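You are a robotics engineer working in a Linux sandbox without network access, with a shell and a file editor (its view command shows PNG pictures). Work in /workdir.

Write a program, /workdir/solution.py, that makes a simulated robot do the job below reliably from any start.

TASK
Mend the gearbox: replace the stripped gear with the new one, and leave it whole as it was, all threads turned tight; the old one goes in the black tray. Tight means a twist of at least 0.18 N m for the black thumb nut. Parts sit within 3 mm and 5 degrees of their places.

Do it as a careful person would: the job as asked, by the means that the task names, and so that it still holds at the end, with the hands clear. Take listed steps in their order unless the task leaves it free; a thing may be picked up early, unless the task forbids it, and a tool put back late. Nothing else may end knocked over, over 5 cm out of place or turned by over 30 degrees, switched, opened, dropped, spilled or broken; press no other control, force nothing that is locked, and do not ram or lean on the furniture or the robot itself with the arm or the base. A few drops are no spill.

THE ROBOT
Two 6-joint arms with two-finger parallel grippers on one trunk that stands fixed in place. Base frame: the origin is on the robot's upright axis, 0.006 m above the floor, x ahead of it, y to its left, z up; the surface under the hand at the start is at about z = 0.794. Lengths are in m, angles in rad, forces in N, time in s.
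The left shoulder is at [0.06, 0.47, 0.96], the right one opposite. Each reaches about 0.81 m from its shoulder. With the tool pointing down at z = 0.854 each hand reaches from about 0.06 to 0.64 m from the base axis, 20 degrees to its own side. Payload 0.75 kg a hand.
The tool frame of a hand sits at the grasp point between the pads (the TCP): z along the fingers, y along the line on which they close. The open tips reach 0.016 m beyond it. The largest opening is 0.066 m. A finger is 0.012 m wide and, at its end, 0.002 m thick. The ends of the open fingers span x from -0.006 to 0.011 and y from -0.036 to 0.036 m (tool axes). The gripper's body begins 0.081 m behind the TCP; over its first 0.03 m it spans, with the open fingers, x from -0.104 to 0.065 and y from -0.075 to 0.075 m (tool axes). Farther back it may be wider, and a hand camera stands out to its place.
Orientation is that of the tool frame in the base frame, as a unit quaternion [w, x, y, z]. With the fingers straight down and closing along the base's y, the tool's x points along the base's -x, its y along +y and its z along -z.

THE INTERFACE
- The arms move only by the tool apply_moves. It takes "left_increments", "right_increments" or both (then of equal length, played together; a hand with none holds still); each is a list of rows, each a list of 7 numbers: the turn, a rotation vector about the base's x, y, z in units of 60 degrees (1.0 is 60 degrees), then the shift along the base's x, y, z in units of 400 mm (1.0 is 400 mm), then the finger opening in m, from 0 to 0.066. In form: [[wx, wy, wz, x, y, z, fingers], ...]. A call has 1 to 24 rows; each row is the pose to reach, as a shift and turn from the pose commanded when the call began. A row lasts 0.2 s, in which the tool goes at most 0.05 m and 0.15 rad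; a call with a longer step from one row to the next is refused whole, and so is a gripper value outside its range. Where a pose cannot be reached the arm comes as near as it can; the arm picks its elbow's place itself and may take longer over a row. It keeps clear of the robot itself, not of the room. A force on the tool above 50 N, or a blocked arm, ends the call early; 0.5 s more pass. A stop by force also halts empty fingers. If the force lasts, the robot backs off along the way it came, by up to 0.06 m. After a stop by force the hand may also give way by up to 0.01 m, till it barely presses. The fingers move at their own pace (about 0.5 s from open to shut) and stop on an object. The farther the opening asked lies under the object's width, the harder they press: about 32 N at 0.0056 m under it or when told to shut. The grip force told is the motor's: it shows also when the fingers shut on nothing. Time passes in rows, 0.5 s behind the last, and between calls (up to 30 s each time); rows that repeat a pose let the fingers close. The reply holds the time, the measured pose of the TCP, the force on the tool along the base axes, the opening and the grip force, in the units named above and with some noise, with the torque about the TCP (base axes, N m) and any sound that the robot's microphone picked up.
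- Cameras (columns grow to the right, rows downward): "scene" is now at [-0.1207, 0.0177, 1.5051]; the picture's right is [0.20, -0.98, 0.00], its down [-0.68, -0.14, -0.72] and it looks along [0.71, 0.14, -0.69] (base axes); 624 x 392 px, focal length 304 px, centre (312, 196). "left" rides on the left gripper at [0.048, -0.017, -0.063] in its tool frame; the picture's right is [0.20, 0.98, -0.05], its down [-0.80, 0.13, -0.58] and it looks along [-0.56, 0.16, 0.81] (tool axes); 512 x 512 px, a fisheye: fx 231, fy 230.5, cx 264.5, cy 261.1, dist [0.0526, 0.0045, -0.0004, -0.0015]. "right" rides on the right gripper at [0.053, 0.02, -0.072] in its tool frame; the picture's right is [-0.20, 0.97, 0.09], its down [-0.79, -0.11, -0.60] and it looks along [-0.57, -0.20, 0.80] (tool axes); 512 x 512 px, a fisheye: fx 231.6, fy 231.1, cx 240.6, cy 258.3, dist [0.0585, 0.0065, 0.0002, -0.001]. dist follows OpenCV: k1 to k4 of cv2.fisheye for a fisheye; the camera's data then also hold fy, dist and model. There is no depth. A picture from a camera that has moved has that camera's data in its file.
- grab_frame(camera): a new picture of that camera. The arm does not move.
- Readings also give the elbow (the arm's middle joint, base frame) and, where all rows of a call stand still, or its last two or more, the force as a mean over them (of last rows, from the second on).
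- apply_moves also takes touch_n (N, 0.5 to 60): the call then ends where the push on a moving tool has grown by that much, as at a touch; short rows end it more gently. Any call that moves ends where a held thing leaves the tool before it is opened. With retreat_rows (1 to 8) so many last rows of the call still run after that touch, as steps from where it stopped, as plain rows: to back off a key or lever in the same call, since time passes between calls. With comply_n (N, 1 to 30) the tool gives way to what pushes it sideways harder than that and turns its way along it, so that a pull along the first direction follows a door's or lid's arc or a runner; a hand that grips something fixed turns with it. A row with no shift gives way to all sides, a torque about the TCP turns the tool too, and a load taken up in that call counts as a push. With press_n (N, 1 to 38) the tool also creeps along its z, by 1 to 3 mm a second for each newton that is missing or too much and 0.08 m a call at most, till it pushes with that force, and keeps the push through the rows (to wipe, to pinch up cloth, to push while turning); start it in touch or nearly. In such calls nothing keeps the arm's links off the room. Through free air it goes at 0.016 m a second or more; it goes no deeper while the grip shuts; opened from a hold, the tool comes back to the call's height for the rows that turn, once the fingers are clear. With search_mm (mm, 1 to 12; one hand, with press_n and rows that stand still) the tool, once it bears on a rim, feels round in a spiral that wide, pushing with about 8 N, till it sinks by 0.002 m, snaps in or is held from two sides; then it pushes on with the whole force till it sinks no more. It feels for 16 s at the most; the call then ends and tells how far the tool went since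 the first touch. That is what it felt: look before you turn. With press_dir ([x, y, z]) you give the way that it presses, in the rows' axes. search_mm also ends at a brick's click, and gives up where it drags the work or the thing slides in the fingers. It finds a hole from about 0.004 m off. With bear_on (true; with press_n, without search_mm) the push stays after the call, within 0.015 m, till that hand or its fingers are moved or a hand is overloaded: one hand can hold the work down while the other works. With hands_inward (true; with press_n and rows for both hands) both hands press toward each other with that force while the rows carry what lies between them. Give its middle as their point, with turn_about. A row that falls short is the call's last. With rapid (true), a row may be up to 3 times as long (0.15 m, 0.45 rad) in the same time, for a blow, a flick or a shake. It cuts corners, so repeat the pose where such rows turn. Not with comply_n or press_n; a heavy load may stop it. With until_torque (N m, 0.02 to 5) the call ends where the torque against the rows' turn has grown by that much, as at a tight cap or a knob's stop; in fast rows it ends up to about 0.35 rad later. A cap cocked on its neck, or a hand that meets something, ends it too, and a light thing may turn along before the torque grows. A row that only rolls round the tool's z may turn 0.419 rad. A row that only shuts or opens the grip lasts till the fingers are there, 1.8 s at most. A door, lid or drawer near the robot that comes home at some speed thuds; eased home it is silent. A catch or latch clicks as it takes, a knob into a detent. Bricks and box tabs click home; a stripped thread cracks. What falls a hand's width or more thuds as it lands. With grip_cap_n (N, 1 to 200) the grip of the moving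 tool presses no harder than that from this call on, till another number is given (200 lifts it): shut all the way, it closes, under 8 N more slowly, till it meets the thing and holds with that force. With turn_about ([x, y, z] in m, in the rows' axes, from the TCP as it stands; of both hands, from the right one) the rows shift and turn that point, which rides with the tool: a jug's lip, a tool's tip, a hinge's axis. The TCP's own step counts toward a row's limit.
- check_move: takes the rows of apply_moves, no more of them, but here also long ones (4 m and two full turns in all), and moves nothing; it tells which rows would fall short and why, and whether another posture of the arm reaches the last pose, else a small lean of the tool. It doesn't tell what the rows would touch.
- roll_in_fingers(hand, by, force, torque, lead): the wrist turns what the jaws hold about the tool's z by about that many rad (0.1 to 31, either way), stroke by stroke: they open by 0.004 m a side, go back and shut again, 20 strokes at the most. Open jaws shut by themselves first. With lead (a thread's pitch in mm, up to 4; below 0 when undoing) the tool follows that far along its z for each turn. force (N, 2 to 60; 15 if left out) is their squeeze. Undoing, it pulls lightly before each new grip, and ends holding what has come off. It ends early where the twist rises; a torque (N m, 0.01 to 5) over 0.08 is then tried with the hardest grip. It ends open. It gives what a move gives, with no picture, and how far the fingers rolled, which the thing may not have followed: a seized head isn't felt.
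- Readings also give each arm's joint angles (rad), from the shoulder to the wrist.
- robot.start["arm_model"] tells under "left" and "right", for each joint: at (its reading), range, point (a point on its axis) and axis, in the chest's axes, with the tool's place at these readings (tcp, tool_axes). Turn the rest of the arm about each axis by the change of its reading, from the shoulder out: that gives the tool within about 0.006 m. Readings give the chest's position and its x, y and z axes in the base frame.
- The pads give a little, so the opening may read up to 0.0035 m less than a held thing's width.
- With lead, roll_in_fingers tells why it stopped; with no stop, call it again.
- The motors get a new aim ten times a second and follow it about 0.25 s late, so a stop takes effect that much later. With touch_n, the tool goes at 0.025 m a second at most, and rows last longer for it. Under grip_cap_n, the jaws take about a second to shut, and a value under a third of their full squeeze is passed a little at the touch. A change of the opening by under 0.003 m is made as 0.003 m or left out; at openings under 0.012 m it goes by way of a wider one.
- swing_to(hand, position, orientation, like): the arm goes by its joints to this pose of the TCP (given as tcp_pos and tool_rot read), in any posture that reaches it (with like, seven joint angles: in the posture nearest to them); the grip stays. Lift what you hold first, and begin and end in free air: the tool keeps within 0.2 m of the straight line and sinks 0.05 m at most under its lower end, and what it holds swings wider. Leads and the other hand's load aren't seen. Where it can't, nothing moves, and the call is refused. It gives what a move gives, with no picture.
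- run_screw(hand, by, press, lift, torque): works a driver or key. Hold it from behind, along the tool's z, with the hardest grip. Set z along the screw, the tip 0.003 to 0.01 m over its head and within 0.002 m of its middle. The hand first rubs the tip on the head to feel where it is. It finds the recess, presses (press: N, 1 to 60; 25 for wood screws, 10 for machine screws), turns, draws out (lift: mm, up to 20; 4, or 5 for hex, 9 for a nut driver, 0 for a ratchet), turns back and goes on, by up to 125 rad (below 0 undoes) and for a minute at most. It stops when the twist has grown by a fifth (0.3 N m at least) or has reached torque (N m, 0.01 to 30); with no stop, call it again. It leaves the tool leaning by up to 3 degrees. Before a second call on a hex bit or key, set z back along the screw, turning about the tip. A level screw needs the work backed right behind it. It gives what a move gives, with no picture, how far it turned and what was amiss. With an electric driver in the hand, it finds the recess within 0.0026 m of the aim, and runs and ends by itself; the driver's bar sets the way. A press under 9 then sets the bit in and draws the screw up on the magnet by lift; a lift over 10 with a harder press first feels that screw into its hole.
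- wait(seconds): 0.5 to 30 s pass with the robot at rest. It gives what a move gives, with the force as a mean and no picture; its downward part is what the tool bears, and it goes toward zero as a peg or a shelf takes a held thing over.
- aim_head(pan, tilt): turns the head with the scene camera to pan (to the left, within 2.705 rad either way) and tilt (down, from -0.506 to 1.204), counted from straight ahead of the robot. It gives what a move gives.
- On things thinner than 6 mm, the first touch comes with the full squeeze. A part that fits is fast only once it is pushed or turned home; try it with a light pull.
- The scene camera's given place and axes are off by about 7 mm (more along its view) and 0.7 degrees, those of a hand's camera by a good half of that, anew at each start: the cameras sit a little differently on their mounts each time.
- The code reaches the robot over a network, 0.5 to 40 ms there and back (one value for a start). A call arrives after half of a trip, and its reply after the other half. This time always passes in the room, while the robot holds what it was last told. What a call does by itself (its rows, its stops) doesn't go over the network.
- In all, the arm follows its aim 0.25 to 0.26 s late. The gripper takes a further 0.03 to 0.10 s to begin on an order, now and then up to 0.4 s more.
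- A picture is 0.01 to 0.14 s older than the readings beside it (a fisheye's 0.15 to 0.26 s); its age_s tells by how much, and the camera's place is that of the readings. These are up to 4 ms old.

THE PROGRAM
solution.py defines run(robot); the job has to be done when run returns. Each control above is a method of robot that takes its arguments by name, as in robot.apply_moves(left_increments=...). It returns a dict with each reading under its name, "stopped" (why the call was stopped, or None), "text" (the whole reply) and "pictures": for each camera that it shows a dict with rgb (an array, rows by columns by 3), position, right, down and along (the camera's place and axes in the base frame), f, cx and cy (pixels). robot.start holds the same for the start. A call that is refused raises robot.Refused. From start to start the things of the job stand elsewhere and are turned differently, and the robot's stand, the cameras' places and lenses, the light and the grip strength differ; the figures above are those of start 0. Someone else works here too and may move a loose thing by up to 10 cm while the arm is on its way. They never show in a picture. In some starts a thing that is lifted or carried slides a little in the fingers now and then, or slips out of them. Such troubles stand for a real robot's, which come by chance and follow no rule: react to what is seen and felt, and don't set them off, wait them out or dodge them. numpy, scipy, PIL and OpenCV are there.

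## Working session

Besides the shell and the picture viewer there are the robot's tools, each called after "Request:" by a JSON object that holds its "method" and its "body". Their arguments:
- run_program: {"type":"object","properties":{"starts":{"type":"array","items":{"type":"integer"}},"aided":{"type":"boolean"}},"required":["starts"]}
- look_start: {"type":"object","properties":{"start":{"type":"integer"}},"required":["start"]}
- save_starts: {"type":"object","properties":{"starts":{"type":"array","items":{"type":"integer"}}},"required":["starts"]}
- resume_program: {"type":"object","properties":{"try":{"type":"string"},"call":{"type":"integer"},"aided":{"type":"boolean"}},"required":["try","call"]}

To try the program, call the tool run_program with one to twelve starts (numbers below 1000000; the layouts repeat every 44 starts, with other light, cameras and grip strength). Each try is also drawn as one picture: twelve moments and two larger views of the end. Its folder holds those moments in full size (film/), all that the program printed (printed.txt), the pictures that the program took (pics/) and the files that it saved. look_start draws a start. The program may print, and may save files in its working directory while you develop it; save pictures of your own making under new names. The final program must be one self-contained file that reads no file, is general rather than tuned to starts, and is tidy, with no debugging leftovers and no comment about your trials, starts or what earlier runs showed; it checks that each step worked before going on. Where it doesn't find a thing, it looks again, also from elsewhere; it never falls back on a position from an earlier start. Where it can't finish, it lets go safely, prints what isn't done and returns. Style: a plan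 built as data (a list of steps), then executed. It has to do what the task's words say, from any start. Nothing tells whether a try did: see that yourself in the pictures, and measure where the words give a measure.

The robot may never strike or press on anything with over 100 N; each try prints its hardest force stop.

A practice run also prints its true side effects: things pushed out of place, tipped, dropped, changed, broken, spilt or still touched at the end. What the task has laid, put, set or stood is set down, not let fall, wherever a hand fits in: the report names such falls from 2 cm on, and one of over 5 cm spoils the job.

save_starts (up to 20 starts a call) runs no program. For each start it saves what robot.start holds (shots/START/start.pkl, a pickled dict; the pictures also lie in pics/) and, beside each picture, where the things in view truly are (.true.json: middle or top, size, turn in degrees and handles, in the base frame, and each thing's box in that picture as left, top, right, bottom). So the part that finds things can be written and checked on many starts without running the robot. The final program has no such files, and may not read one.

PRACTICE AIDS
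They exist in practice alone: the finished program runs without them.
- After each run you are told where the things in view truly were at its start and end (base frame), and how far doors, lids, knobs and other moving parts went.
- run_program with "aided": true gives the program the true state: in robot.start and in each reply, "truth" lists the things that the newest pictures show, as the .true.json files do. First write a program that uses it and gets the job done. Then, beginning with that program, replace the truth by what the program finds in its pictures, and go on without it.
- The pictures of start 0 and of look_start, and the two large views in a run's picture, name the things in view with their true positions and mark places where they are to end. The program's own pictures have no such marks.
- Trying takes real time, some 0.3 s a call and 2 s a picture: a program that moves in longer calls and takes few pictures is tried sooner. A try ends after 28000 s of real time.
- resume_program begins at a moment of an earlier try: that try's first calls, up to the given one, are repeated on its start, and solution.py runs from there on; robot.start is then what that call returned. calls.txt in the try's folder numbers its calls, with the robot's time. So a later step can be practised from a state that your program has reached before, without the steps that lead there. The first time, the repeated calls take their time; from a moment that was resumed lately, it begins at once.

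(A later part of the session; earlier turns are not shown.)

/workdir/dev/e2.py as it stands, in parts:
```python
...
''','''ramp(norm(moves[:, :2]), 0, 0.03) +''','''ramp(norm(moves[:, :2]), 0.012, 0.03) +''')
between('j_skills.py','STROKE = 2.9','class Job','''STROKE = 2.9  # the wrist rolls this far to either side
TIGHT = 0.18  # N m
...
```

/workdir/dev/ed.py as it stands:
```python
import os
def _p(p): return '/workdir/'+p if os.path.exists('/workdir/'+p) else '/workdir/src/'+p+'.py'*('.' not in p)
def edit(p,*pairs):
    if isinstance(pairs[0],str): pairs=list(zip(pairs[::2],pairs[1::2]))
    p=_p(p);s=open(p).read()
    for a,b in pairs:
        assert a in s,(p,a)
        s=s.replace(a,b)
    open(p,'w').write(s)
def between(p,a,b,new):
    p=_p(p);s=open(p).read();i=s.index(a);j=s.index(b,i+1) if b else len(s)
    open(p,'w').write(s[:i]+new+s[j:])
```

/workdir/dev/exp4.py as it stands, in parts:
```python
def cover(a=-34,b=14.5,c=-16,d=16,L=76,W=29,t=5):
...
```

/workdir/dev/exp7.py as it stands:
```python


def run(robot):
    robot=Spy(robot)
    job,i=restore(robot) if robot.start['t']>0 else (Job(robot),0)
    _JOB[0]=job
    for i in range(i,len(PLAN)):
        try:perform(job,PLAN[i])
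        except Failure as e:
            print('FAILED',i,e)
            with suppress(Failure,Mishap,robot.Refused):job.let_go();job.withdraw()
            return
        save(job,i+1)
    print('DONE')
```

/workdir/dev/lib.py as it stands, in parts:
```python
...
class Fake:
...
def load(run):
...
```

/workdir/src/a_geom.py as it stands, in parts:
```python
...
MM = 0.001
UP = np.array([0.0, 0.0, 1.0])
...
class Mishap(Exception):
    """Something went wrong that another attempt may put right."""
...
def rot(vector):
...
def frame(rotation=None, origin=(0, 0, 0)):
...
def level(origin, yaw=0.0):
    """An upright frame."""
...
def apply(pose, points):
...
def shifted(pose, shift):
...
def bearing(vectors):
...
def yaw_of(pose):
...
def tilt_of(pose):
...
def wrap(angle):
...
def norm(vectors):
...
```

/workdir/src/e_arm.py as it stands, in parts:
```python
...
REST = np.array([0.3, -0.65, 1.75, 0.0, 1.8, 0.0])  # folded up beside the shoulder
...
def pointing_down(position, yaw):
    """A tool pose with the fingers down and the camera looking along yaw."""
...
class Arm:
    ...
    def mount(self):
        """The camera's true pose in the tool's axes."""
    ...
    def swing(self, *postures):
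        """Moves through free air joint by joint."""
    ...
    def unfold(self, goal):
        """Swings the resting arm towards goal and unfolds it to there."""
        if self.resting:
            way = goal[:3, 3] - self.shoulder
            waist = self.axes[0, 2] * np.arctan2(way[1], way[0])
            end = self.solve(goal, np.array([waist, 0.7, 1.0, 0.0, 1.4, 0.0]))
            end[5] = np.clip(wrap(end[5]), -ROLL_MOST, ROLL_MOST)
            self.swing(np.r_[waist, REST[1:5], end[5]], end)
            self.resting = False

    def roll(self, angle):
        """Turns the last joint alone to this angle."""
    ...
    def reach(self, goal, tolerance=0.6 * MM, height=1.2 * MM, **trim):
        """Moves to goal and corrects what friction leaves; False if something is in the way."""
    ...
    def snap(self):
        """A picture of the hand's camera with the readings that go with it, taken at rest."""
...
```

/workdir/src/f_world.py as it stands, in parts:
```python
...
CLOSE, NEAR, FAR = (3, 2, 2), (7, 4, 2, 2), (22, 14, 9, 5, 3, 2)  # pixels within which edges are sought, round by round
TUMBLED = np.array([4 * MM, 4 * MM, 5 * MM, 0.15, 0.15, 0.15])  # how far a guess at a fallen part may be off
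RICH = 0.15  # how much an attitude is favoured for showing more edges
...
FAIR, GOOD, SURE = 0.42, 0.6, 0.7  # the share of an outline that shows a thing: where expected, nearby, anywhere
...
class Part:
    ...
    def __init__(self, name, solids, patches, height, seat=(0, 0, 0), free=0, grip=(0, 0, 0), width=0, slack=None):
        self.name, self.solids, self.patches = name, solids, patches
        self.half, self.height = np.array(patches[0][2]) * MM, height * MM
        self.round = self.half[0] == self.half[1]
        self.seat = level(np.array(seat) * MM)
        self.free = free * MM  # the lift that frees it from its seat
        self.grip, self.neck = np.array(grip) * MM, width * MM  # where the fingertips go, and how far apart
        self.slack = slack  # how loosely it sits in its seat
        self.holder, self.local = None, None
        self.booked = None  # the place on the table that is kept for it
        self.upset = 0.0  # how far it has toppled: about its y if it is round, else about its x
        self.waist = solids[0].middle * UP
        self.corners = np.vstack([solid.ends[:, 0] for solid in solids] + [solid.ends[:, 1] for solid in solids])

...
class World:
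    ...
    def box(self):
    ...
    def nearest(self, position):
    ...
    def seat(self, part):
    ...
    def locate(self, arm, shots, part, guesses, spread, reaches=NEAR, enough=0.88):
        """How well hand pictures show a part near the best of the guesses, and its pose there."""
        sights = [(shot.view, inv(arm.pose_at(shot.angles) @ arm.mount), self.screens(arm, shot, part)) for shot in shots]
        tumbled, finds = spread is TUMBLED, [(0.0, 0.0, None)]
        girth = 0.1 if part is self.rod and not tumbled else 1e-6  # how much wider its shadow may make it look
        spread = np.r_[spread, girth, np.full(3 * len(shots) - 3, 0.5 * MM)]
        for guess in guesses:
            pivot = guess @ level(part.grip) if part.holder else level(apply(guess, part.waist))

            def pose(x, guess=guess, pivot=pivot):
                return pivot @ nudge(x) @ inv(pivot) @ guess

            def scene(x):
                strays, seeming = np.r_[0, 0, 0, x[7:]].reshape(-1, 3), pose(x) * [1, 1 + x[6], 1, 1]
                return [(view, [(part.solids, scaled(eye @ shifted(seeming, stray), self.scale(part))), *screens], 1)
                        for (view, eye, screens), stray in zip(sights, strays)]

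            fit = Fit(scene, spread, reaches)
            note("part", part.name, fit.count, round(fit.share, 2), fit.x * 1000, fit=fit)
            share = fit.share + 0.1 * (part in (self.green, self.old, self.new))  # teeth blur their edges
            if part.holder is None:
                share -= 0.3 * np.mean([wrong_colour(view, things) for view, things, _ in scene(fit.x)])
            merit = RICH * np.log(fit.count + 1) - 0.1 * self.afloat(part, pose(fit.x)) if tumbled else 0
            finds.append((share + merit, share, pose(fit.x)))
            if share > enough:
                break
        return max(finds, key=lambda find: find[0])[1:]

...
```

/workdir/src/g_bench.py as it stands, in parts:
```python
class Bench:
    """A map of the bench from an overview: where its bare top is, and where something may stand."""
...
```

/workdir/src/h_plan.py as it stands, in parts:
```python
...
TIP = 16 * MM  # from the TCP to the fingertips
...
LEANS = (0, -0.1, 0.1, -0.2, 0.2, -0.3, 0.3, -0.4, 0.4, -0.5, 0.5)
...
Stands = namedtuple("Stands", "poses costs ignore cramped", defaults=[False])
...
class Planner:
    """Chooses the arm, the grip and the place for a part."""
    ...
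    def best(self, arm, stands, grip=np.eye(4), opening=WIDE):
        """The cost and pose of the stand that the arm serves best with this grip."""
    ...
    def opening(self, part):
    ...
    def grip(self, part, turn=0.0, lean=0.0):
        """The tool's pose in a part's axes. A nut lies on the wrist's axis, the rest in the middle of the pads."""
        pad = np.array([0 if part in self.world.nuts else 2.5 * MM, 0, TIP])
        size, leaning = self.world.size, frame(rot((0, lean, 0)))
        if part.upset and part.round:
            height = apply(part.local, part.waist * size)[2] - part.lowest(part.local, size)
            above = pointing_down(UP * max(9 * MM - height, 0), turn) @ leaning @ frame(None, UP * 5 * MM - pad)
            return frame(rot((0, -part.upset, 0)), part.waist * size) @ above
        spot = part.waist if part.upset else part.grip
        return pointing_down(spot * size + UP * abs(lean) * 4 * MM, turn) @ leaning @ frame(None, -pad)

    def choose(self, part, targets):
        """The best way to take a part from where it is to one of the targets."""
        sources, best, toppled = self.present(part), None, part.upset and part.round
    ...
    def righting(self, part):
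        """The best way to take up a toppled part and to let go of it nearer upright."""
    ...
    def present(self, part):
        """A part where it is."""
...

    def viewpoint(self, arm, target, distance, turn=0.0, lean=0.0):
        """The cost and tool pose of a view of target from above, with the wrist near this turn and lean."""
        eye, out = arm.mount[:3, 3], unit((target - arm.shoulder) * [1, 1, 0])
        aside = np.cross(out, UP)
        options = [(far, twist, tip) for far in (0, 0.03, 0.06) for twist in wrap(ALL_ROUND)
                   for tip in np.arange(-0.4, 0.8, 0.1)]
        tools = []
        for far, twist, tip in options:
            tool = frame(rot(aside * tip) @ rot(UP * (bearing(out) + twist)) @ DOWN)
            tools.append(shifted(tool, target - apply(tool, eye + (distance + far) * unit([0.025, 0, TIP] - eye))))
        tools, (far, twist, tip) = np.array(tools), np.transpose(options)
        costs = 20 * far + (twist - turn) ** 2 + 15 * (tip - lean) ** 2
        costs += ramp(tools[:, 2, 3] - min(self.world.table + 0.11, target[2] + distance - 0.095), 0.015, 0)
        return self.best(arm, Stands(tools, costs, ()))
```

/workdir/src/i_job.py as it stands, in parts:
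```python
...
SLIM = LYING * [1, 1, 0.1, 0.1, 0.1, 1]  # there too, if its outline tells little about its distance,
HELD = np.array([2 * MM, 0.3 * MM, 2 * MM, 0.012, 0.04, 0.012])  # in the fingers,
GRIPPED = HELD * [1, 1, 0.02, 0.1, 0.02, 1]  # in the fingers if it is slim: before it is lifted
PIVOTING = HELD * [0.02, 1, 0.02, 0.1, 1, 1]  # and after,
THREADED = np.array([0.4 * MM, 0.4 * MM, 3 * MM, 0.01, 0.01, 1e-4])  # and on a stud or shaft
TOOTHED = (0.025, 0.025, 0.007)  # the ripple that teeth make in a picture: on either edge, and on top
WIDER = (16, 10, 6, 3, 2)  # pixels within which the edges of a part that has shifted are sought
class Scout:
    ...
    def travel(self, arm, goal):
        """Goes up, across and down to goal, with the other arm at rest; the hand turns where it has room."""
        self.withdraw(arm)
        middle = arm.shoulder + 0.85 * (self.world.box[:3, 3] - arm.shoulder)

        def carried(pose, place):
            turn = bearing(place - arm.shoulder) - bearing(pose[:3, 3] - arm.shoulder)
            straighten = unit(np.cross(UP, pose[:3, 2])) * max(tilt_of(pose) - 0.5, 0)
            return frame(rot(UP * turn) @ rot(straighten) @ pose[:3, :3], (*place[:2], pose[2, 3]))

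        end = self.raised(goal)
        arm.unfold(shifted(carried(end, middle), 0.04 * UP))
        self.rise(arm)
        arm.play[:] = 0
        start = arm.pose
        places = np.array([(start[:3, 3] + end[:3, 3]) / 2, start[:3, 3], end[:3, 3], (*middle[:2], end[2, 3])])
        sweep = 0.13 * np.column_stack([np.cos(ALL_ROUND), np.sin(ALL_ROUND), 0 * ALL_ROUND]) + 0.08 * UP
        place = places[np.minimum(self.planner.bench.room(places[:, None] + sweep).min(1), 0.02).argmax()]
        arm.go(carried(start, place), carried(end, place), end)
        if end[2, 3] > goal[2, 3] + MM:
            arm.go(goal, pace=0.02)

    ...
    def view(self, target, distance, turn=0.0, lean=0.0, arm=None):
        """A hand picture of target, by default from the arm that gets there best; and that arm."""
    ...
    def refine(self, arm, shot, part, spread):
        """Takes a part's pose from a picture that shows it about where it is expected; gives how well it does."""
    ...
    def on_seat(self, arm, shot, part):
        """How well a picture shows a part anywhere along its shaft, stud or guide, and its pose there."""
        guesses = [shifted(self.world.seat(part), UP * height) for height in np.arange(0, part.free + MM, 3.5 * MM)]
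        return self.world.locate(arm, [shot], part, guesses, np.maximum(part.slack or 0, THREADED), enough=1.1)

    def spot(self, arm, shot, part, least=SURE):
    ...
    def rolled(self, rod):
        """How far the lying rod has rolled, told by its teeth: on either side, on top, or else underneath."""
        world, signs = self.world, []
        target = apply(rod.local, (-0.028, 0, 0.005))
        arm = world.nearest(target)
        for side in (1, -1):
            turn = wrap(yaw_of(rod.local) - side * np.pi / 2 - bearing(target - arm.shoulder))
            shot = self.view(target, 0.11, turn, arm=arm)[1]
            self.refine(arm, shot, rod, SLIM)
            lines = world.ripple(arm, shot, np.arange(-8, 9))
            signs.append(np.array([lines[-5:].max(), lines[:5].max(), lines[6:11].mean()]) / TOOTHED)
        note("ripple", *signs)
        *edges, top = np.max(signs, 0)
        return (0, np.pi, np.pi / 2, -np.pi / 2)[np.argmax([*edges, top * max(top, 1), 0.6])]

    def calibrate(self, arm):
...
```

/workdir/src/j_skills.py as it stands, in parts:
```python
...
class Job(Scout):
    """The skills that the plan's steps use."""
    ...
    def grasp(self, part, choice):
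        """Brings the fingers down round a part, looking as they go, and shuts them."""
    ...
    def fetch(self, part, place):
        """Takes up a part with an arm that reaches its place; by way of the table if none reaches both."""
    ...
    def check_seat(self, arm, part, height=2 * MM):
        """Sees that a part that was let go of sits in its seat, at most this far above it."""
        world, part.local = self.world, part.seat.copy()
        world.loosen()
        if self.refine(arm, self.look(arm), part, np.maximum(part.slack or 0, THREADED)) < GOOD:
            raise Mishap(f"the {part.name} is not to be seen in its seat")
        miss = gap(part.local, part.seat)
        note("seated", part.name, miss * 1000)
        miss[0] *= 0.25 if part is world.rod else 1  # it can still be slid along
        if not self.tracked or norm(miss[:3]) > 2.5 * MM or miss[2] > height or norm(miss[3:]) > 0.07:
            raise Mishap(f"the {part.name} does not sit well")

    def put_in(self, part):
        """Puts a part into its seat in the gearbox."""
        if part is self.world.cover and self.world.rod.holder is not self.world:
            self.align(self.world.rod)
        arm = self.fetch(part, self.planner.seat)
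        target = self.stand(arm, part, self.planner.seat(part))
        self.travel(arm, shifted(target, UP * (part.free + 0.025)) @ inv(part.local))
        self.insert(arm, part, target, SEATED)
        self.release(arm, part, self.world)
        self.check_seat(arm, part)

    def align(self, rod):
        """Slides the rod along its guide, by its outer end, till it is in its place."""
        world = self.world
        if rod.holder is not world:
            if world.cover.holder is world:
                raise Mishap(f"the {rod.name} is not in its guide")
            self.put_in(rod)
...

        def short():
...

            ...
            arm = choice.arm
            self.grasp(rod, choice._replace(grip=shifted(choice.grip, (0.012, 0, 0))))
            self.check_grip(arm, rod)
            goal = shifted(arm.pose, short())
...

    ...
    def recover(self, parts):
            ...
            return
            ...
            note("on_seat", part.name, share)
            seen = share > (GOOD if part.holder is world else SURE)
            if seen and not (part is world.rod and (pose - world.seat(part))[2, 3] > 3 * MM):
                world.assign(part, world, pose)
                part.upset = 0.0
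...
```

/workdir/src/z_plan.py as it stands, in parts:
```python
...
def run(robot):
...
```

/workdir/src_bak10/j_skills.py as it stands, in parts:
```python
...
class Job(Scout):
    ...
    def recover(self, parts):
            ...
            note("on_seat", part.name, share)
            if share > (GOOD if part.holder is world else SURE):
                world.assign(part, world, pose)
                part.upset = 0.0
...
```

```bash
cd /workdir/dev && python3 - <<'E'
from ed import *
edit('e_arm','''            self.swing(np.r_[waist, REST[1:5], end[5]], end)
            self.resting = False
''','''            self.resting = False
            self.swing(np.r_[waist, REST[1:5], end[5]], end)
''')
edit('f_world','''  # teeth blur their edges
''','''  # teeth blur their edges
            share -= 3 * max(abs(fit.x[6]) - 0.15, 0)
''','''        self.slack = slack  # how loosely it sits in its seat
''','''        self.slack = slack  # how loosely it sits in its seat
        self.doubt = slack if name == "rod" else np.maximum(slack or 0, THREADED)  # how far it may be off there
''','''TUMBLED = np''','''THREADED = np.array([0.4 * MM, 0.4 * MM, 3 * MM, 0.01, 0.01, 1e-4])  # how far a part may be off on a stud or shaft
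TUMBLED = np''')
edit('i_job','''HELD = np.array([2 * MM, 0.3 * MM, 2 * MM, 0.012, 0.04, 0.012])  # in the fingers,
GRIPPED = HELD * [1, 1, 0.02, 0.1, 0.02, 1]  # in the fingers if it is slim: before it is lifted
PIVOTING = HELD * [0.02, 1, 0.02, 0.1, 1, 1]  # and after,
THREADED = np.array([0.4 * MM, 0.4 * MM, 3 * MM, 0.01, 0.01, 1e-4])  # and on a stud or shaft
TOOTHED = (0.025, 0.025, 0.007)''','''HELD = np.array([2 * MM, 0.3 * MM, 2 * MM, 0.012, 0.04, 0.012])  # in the fingers,
GRIPPED = HELD * [1, 1, 0.02, 0.1, 0.02, 1]  # there too, if it is slim: before it is lifted,
PIVOTING = HELD * [0.02, 1, 0.02, 0.1, 1, 1]  # and after
TOOTHED = (0.025, 0.025, 0.011)''',
'''        guesses = [shifted(self.world.seat(part), UP * height) for height in np.arange(0, part.free + MM, 3.5 * MM)]
        return self.world.locate(arm, [shot], part, guesses, np.maximum(part.slack or 0, THREADED), enough=1.1)
''','''        heights = [0] if part is self.world.rod else np.arange(0, part.free + MM, 3.5 * MM)
        guesses = [shifted(self.world.seat(part), UP * height) for height in heights]
        return self.world.locate(arm, [shot], part, guesses, part.doubt, enough=1.1)
''','''        middle = arm.shoulder + 0.85 * (self.world.box[:3, 3] - arm.shoulder)
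''','''        way = (self.world.box[:3, 3] - arm.shoulder) * [1, 1, 0]
        middle = arm.shoulder + way * min(0.85, 0.5 / norm(way))
''','''        target = apply(rod.local, (-0.028, 0, 0.005))
        arm = world.nearest(target)
        for side in (1, -1):
            turn = wrap(yaw_of(rod.local) - side * np.pi / 2 - bearing(target - arm.shoulder))
            shot = self.view(target, 0.11, turn, arm=arm)[1]
            self.refine(arm, shot, rod, SLIM)
''','''        for side in (1, -1):
            beside = rod.local @ level((-0.028, 0.02 * side, 0.017))
            views = {arm: self.planner.close_up(arm, beside, rod) for arm in world.arms}
            arm = min(views, key=lambda arm: views[arm][0] + 2 * arm.resting)
            self.travel(arm, shifted(views[arm][1], 0.02 * UP))
            arm.reach(views[arm][1], 5 * MM, 3 * MM)
            shot = arm.snap()
            self.refine(arm, shot, rod, SLIM)
''','''        *edges, top = np.max(signs, 0)
        return (0, np.pi, np.pi / 2, -np.pi / 2)[np.argmax([*edges, top * max(top, 1), 0.6])]
''','''        return (0, np.pi, np.pi / 2, -np.pi / 2)[np.argmax([*np.max(signs, 0), 1])]
''')
edit('h_plan','''        spot = part.waist if part.upset else part.grip
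''','''        spot = part.waist if part.upset else part.grip
        if part is world.rod and part.holder is world:  # the fingers keep clear of the posts and the cover
            short = (part.seat - part.local)[0, 3] + 0.012 * (world.cover.holder is world)
            spot = spot + (np.clip(short, 0, 0.016), 0, 0)
''','''        pad = np.array([0 if part in self.world.nuts else 2.5 * MM, 0, TIP])
        size, leaning = self.world.size, frame(rot((0, lean, 0)))
''','''        world, size, leaning = self.world, self.world.size, frame(rot((0, lean, 0)))
        pad = np.array([0 if part in world.nuts else 2.5 * MM, 0, TIP])
''','''    def viewpoint(self''','''    def close_up(self, arm, place, part):
        """The cost and tool pose for a view of a part with the camera over a place and the fingertips level with it."""
        options = [(turn, lean) for turn in (0, np.pi) for lean in LEANS[:7]]
        tools = [place @ pointing_down((0, 0, 0), turn) @ frame(rot((0, lean, 0)), (-0.05, -arm.mount[1, 3], 0))
                 @ frame(None, -TIP * UP) for turn, lean in options]
        return self.best(arm, Stands(np.array(tools), 30 * np.array(options)[:, 1] ** 2, (part,)))

    def viewpoint(self''')
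edit('j_skills','np.maximum(part.slack or 0, THREADED)) < GOOD','part.doubt) < GOOD',
'''            self.grasp(rod, choice._replace(grip=shifted(choice.grip, (0.012, 0, 0))))
''','''            self.grasp(rod, choice)
''','''            seen = share > (GOOD if part.holder is world else SURE)
            if seen and not (part is world.rod and (pose - world.seat(part))[2, 3] > 3 * MM):
''','''            if share > (GOOD if part.holder is world else SURE):
''','''        arm = self.fetch(part, self.planner.seat)
        target = self.stand''','''        arm = self.fetch(part, self.planner.seat)
        if part is self.world.rod and arm.opening > part.width * self.world.size - 0.55 * MM:
            raise Mishap(f"the {part.name} lies on its side")  # it is higher than wide
        target = self.stand''')
E
cat > e_right.py <<'E'
from off import *
from multiprocessing import Pool
np.set_printoptions(precision=0)
def at(run,i):
    d=pickle.load(open(f'/workdir/runs/{run}/ck{i}.pkl','rb'));job=Job(Fake(d['start']));w=job.world
    w.state[:]=d['state'];job.__dict__.update(d['job'])
    for a,v in zip(w.arms,d['arms']):a.__dict__.update(v)
    for p,(h,l,s) in zip(w.parts+w.trays,d['parts']):p.holder=None if h is None else w if h=='w' else w.arms[h];p.local=l
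    for p,b in zip(w.parts,d.get('booked',[])):p.booked=b
    b=Bench.__new__(Bench);b.__dict__.update(d['bench']);job.planner=Planner(w,b);return job
def one(run):
    job=at(run,9);w=job.world;rod=w.rod;o=run[-3:];pl=job.planner
    for u in (1.57,-1.57):
        rod.upset=u;c=pl.righting(rod);src=pl.best(c.arm,pl.present(rod),c.grip,pl.opening(rod))[0]
        o+=f" | {c.arm.side[0]} {c.cost:.0f} src {src:.0f} tilt {tilt_of(c.source@c.grip):.1f} d {min(norm((c.target[:3,3]-a.shoulder)[:2]) for a in w.arms):.2f}"
    o+=' | '+' '.join(f"{min(pl.close_up(a,rod.local@level((-.028,.02*s,.017)),rod)[0] for a in w.arms):.0f}" for s in (1,-1))
    return o
if __name__=='__main__':
    print('\n'.join(filter(None,Pool(2).map(one,[r.split('/')[-1] for r in sorted(sum([glob.glob('/workdir/runs/'+p) for p in sys.argv[1:]],[]))],1))))
E
export OMP_NUM_THREADS=1; python3 e_right.py '035*' '030*'; grep -hE '\] (choice|relay|retrieve)' ../runs/03[05]*/log.txt | grep -v retrieve | awk '{for(i=1;i<=NF;i++)if($i=="left"||$i=="right"){if($(i+1)>12)printf "%s %s %s; ",$2,$3,$(i+1);break}}'
```

```text
160 | r 20 src 0 tilt 0.0 d 0.49 | r 19 src 0 tilt 0.0 d 0.49 | 0 4
161 | l 15 src 4 tilt 0.0 d 0.39 | l 15 src 4 tilt 0.0 d 0.41 | 0 0
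162 | r 18 src 8 tilt 0.0 d 0.52 | r 19 src 8 tilt 0.0 d 0.65 | 1 17
163 | r 8 src 0 tilt 0.0 d 0.39 | r 8 src 0 tilt 0.0 d 0.39 | 1 5
164 | r 15 src 1 tilt 0.0 d 0.60 | r 14 src 1 tilt 0.0 d 0.60 | 1 8
166 | r 11 src 0 tilt 0.0 d 0.44 | r 10 src 0 tilt 0.0 d 0.63 | 0 12
168 | r 9 src 0 tilt 0.0 d 0.53 | r 8 src 0 tilt 0.0 d 0.53 | 1 3
169 | r 11 src 0 tilt 0.0 d 0.45 | r 11 src 0 tilt 0.0 d 0.44 | 1 16
170 | r 24 src 1 tilt 0.1 d 0.36 | r 32 src 7 tilt 0.0 d 0.35 | 15 13
172 | r 11 src 0 tilt 0.0 d 0.48 | r 11 src 0 tilt 0.0 d 0.48 | 2 1
173 | r 11 src 1 tilt 0.0 d 0.46 | r 13 src 1 tilt 0.0 d 0.44 | 1 0
175 | l 18 src 8 tilt 0.0 d 0.47 | l 17 src 8 tilt 0.0 d 0.46 | 2 8
176 | r 27 src 10 tilt 0.1 d 0.54 | r 30 src 10 tilt 0.1 d 0.49 | 3 10
177 | r 16 src 5 tilt 0.0 d 0.35 | r 16 src 5 tilt 0.0 d 0.35 | 5 19
178 | r 9 src 0 tilt 0.0 d 0.29 | r 9 src 0 tilt 0.0 d 0.29 | 5 0
179 | l 23 src 7 tilt 0.0 d 0.63 | l 23 src 7 tilt 0.0 d 0.63 | 7 5
180 | r 9 src 0 tilt 0.0 d 0.40 | r 9 src 0 tilt 0.0 d 0.40 | 1 0
181 | r 19 src 1 tilt 0.0 d 0.60 | r 23 src 1 tilt 0.0 d 0.59 | 4 1
182 | l 12 src 0 tilt 0.0 d 0.61 | l 14 src 0 tilt 0.0 d 0.61 | 1 11
183 | r 15 src 3 tilt 0.0 d 0.44 | r 15 src 3 tilt 0.0 d 0.45 | 7 2
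184 | r 9 src 0 tilt 0.0 d 0.36 | r 8 src 0 tilt 0.0 d 0.56 | 0 0
185 | l 15 src 4 tilt 0.0 d 0.38 | l 17 src 4 tilt 0.0 d 0.38 | 7 6
186 | r 16 src 8 tilt 0.0 d 0.59 | r 17 src 8 tilt 0.0 d 0.54 | 6 3
187 | l 8 src 1 tilt 0.0 d 0.40 | l 10 src 1 tilt 0.0 d 0.39 | 0 4
choice new 19.12; choice stripped 12.77; relay stripped 17.08; choice new 23.91; relay new 15.12; choice stripped 12.02; choice new 14.6; choice new 14.79; choice new 15.0; choice new 16.01; choice new 13.41; choice stripped 27.5; choice new 27.34; choice new 12.68; relay green 13.7; relay first 14.22; choice new 151.76; choice cover 15.55; choice stripped 33.89; choice cover 14.21; relay cover 18.44; choice cover 13.77; choice rod 15.34; choice stripped 139.84; relay stripped 24.76; relay new 22.68; choice new 18.52; relay new 13.23; choice new 190.84; relay new 16.17; choice new 189.72; relay new 15.33; choice new 21.8; 
```

```bash
cd /workdir && ls && wc -l src/*.py && cat dbg.sh
```

```text
__pycache__
build.sh
dbg.sh
dev
pics
runs
shots
solution.py
src
src_bak10
src_bak11
src_bak7
src_bak8
src_bak8b
src_bak9
start0
   101 src/a_geom.py
    44 src/b_view.py
   258 src/c_fit.py
    57 src/d_models.py
   293 src/e_arm.py
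   347 src/f_world.py
    56 src/g_bench.py
   216 src/h_plan.py
   244 src/i_job.py
   563 src/j_skills.py
    56 src/z_plan.py
  2235 total
#!/bin/bash
cd /workdir; ./build.sh src/z_plan.py dev/note.py dev/exp7.py "$@"; python3 -m pyflakes solution.py 2>/dev/null | grep -v redefinition
```

```bash
cd /workdir && cat src/h_plan.py
```

```text
# ---------------------------------------------------------------- choosing grips and places

TIP = 16 * MM  # from the TCP to the fingertips
AJAR = 14 * MM  # how much wider than a part the jaws open
AWKWARD = 10.0  # the cost of a pose at one of its limits
REACH = (0.54, 0.595)  # from shoulder to wrist: with ease, and at most
LEANS = (0, -0.1, 0.1, -0.2, 0.2, -0.3, 0.3, -0.4, 0.4, -0.5, 0.5)
STOOPS = (0, -0.2, 0.2, -0.5, 0.5, -0.7, 0.7)  # leans for a toppled part
ALL_ROUND = np.arange(24) * np.pi / 12
LENGTHWISE = np.add.outer([0, np.pi], [0, -0.25, 0.25, -0.5, 0.5]).ravel()

# Poses that a part might take, what it may touch there, and whether it lies among the gearbox's pieces.
Stands = namedtuple("Stands", "poses costs ignore cramped", defaults=[False])
Choice = namedtuple("Choice", "cost arm grip source target")


def ramp(value, easy, limit):
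    """A cost that grows from nothing at easy to AWKWARD at limit."""
    return AWKWARD * np.maximum((value - easy) / (limit - easy), 0) ** 3


def turned(pose, yaws):
    return np.array([pose @ level((0, 0, 0), yaw) for yaw in yaws])


def spread_out(poses, points):
    """The points in each of the poses."""
    return points @ poses[:, :3, :3].transpose(0, 2, 1) + poses[:, None, :3, 3]


def way_up(tool):
    """The steepest way up that runs along the pads."""
    return unit(UP - tool[:3, 1] * tool[2, 1])


def hand_points(arm, opening):
    """Points that bound the hand, in tool axes: fingers, body and camera."""
    sections = [(-4, 11, 2, 16), (-10, 15, 12, -7), (-17, 21, 22, -29), (-30, 40, 26, -50)]
    points = [(x, side * (opening / MM / 2 + y), z) for *xs, y, z in sections for x in xs for side in (1, -1)]
    points += [(x, y, -81) for x in (-104, -20, 65) for y in np.linspace(-75, 75, 5)]
    points += [arm.mount[:3, 3] / MM + (x, y, 8) for x in (-15, 20) for y in (-20, 20)]
    return np.array(points) * MM


def elbow_places(arm, wrists):
    """Places of the elbow for places of the wrist, both counted from the shoulder."""
    rise = unit(UP - unit(wrists) * unit(wrists)[:, 2:])
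    return wrists / 2 + rise * np.sqrt(np.maximum(arm.link_length ** 2 - norm(wrists / 2) ** 2, 0))[:, None]


class Planner:
    """Chooses the arm, the grip and the place for a part."""

    def __init__(self, world, bench):
        self.world, self.bench = world, bench

    def best(self, arm, stands, grip=np.eye(4), opening=WIDE):
        """The cost and pose of the stand that the arm serves best with this grip."""
        tools = stands.poses @ grip
        wrists = tools[:, :3, 3] - arm.hand_length * tools[:, :3, 2] - arm.shoulder
        elbows = elbow_places(arm, wrists)
        hinges = np.cross(unit(wrists - elbows), tools[:, :3, 2])
        rolls = np.arccos((unit(hinges) * tools[:, :3, 1]).sum(1).clip(-1, 1))
        costs = stands.costs + ramp(norm(wrists + 0.02 * UP), *REACH) + ramp(rolls, 2.3, 2.85) + 0.05 * rolls
        costs += ramp((hinges * unit(np.cross(UP, wrists))).sum(1), 0.4, 0.1)  # a straight wrist would flip
        costs += ramp(elbows[:, 2], 0.1, 0.065)  # the shoulder leans no farther
        few = np.argsort(costs)[:300]
        points = spread_out(tools[few], hand_points(arm, opening))
        forearms = arm.shoulder + np.linspace(elbows[few], wrists[few], 6, axis=1)[:, 1:]
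        costs = costs[few] + ramp(self.world.room(points, stands.ignore).min(1), 0.025, 0.002)
        costs += ramp(points[:, 16:, 2].min(1) - self.world.table, 0.02, 0.004)
        costs += ramp(self.bench.room(points).min(1), 0.04, -0.004)
        costs += ramp(self.bench.room(forearms, high=True).min(1).clip(0.038), 0.08, 0.03)
        if stands.cramped:
            costs += ramp(self.world.nooks(points).min(1), 0.012, -0.002)
        return costs.min(), stands.poses[few[costs.argmin()]]

    def opening(self, part):
        return min(part.width * self.world.size + AJAR, WIDE)

    def grip(self, part, turn=0.0, lean=0.0):
        """The tool's pose in a part's axes. A nut lies on the wrist's axis, the rest in the middle of the pads."""
        world, size, leaning = self.world, self.world.size, frame(rot((0, lean, 0)))
        pad = np.array([0 if part in world.nuts else 2.5 * MM, 0, TIP])
        if part.upset and part.round:
            height = apply(part.local, part.waist * size)[2] - part.lowest(part.local, size)
            above = pointing_down(UP * max(9 * MM - height, 0), turn) @ leaning @ frame(None, UP * 5 * MM - pad)
            return frame(rot((0, -part.upset, 0)), part.waist * size) @ above
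        spot = part.waist if part.upset else part.grip
        if part is world.rod and part.holder is world:  # the fingers keep clear of the posts and the cover
            short = (part.seat - part.local)[0, 3] + 0.012 * (world.cover.holder is world)
            spot = spot + (np.clip(short, 0, 0.016), 0, 0)
        return pointing_down(spot * size + UP * abs(lean) * 4 * MM, turn) @ leaning @ frame(None, -pad)

    def choose(self, part, targets):
        """The best way to take a part from where it is to one of the targets."""
        sources, best, toppled = self.present(part), None, part.upset and part.round
        steepest = 2 if toppled else 0.42 if self.world in (*sources.ignore, *targets.ignore) else 0.7
        for lean in STOOPS if toppled else LEANS[:1] if part in self.world.nuts else LEANS:
            for arm in self.world.arms:
                for turn in (0,) if part.round and not toppled else (0, np.pi):
                    grip = self.grip(part, turn, lean)
                    cost, source = self.best(arm, sources, grip, self.opening(part))
                    cost += ramp(abs(lean), -0.2, steepest)
                    cost += 0.5 * turn * (part is self.world.rod)  # the fingers would hide its long end
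                    if best is None or cost < best.cost:
                        more, target = self.best(arm, targets, grip, self.opening(part))
                        if best is None or cost + more < best.cost:
                            best = Choice(cost + more, arm, grip, source, target)
        return best

    def righting(self, part):
        """The best way to take up a toppled part and to let go of it nearer upright."""
        stands, ways = self.aside(part), []
        outward = stands.poses[:, :3, 3] - self.world.nearest(part.local[:3, 3]).shoulder
        costs = stands.costs + 3 * np.cos(bearing(outward) - bearing(stands.poses[:, :3, 0])) ** 2 * part.round
        for by in (1.4, 1.2, 0.9, 0.5) if part.round else (0.92,):
            tilt = max(part.upset - by, 0) * part.round
            tipped = part.resting(rot((0, tilt, 0) if part.round else (-np.sign(part.upset) * by, 0, 0)), self.world.size)
            choice = self.choose(part, Stands(stands.poses @ tipped, costs, stands.ignore))
            ways.append((choice.cost + 30 * max(tilt, 0.3), choice))
        return min(ways, key=lambda way: way[0])[1]

    def present(self, part):
        """A part where it is."""
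        world, pose = self.world, self.world.pose(part)
        if part.holder is world:
            return self.seat(part, frame(world.box[:3, :3], pose[:3, 3]) if part.round else pose)
        around = [tray for tray in world.trays if outside(apply(inv(tray.local), pose[:3, 3]), tray.half) < 0]
        cramped = bool(world.over_box(apply(pose, rim(part.half))))
        poses = turned(pose, ALL_ROUND if part.round and tilt_of(pose) < 0.31 else [0])
        return Stands(poses, 0.0, (part, *around, *[world] * cramped), cramped)

    def seat(self, part, pose=None):
        """A part in the gearbox. The jaws close across it, clear of the other shafts."""
        yaws = ALL_ROUND if part in self.world.nuts else LENGTHWISE if part.round else np.zeros(1)
        costs = 0.0 if part in self.world.nuts else 4 * np.sin(yaws) ** 2
        return Stands(turned(self.world.seat(part) if pose is None else pose, yaws), costs, (part, self.world))

    def tray(self, part):
        """A part on the floor of the black tray."""
        places = np.array([(x, y, 4) for x in (-10, 0, 10) for y in (-10, 0, 10)]) * MM
        poses = np.concatenate([turned(self.world.bin.local @ level(place), ALL_ROUND) for place in places])
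        return Stands(poses, np.repeat(100 * norm(places[:, :2]), len(ALL_ROUND)), (part, self.world.bin))

    def aside(self, part, attitude=None, taker=None):
        """A part on the bare table near the gearbox; if need be tipped, or where another arm can take it."""
        world, steps = self.world, np.arange(-0.32, 0.33, 0.0125)
        places = world.box[:3, 3] + [(x, y, 0) for x in steps for y in steps]
        places = places[np.minimum(self.bench.inside(places), world.room(places, (part,))) > part.half.min()]
        if not len(places):
            raise Failure(f"there is no room on the table for the {part.name}")
        poses = np.tile(turned(np.eye(4), ALL_ROUND), (len(places), 1, 1))
        poses[:, :3, 3] = places = np.repeat(places, len(ALL_ROUND), 0)
        points = spread_out(poses, rim(part.half * world.size))
        costs = ramp(self.bench.inside(points).min(1), 0.035, -0.004) + 8 * norm(places - world.box[:3, 3])
        costs += ramp(world.room(points, (part,)).min(1), 0.045, 0.008)
        if taker:
            costs += 60 * np.maximum(norm((places - taker.shoulder)[:, :2]) - 0.52, 0)
        return Stands(poses @ part.resting(attitude, world.size), costs - costs.min(), (part,))

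    def stretch(self, poses):
        """The cost of reaching both nuts, with the gearbox in each of these poses."""
        world = self.world
        nuts = spread_out(poses, np.array([nut.seat[:3, 3] for nut in world.nuts]) * world.size)
        spans = [norm(nuts + UP * (0.04 + arm.hand_length) - arm.shoulder) for arm in world.arms]
        return ramp(np.min(spans, 0), *REACH).sum(1)

    def slid(self, home, working):
        """The gearbox slid back home or, while working, to a place near it where the arms reach its nuts."""
        world, steps = self.world, np.arange(-10, 11) * 0.01
        origin = level((*home[:2, 3], world.table), yaw_of(home))
        moves = np.array([(x, y, 0, 0, 0, yaw) for x in steps for y in steps for yaw in np.linspace(-0.3, 0.3, 5)])
        poses = np.array([moved(origin, move) for move in moves])
        points = spread_out(poses, rim(np.array([0.096, 0.042]) * world.size) + [0.006, 0, 0])
        costs = 40 * norm((poses - world.box)[:, :2, 3]) + 4 * abs(moves[:, 5])
        costs += ramp(world.room(points, (world,)).min(1), 0.02, 0)
        if working:
            costs += self.stretch(poses) + ramp(self.bench.inside(points).min(1), 0.02, -0.015)
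        else:
            costs += ramp(norm(moves[:, :2]), 0.012, 0.03) + ramp(abs(moves[:, 5]), 0, 0.3)
        return Stands(poses, costs - costs.min(), (world,))

    def book(self):
        """Keeps a place on the table for each part that is laid aside, the most demanding first."""
        world = self.world
        for part in (world.cover, *world.nuts, world.rod, world.green):
            if part.holder is not world:
                continue
            choice = self.choose(part, self.aside(part))
            part.booked = choice.target
            note("booked", part.name, choice.arm.side, round(choice.cost, 1), choice.target[:3, 3] * 1000)

    def close_up(self, arm, place, part):
        """The cost and tool pose for a view of a part with the camera over a place and the fingertips level with it."""
        options = [(turn, lean) for turn in (0, np.pi) for lean in LEANS[:7]]
        tools = [place @ pointing_down((0, 0, 0), turn) @ frame(rot((0, lean, 0)), (-0.05, -arm.mount[1, 3], 0))
                 @ frame(None, -TIP * UP) for turn, lean in options]
        return self.best(arm, Stands(np.array(tools), 30 * np.array(options)[:, 1] ** 2, (part,)))

    def viewpoint(self, arm, target, distance, turn=0.0, lean=0.0):
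        """The cost and tool pose of a view of target from above, with the wrist near this turn and lean."""
        eye, out = arm.mount[:3, 3], unit((target - arm.shoulder) * [1, 1, 0])
        aside = np.cross(out, UP)
        options = [(far, twist, tip) for far in (0, 0.03, 0.06) for twist in wrap(ALL_ROUND)
                   for tip in np.arange(-0.4, 0.8, 0.1)]
        tools = []
        for far, twist, tip in options:
            tool = frame(rot(aside * tip) @ rot(UP * (bearing(out) + twist)) @ DOWN)
            tools.append(shifted(tool, target - apply(tool, eye + (distance + far) * unit([0.025, 0, TIP] - eye))))
        tools, (far, twist, tip) = np.array(tools), np.transpose(options)
        costs = 20 * far + (twist - turn) ** 2 + 15 * (tip - lean) ** 2
        costs += ramp(tools[:, 2, 3] - min(self.world.table + 0.11, target[2] + distance - 0.095), 0.015, 0)
        return self.best(arm, Stands(tools, costs, ()))
```

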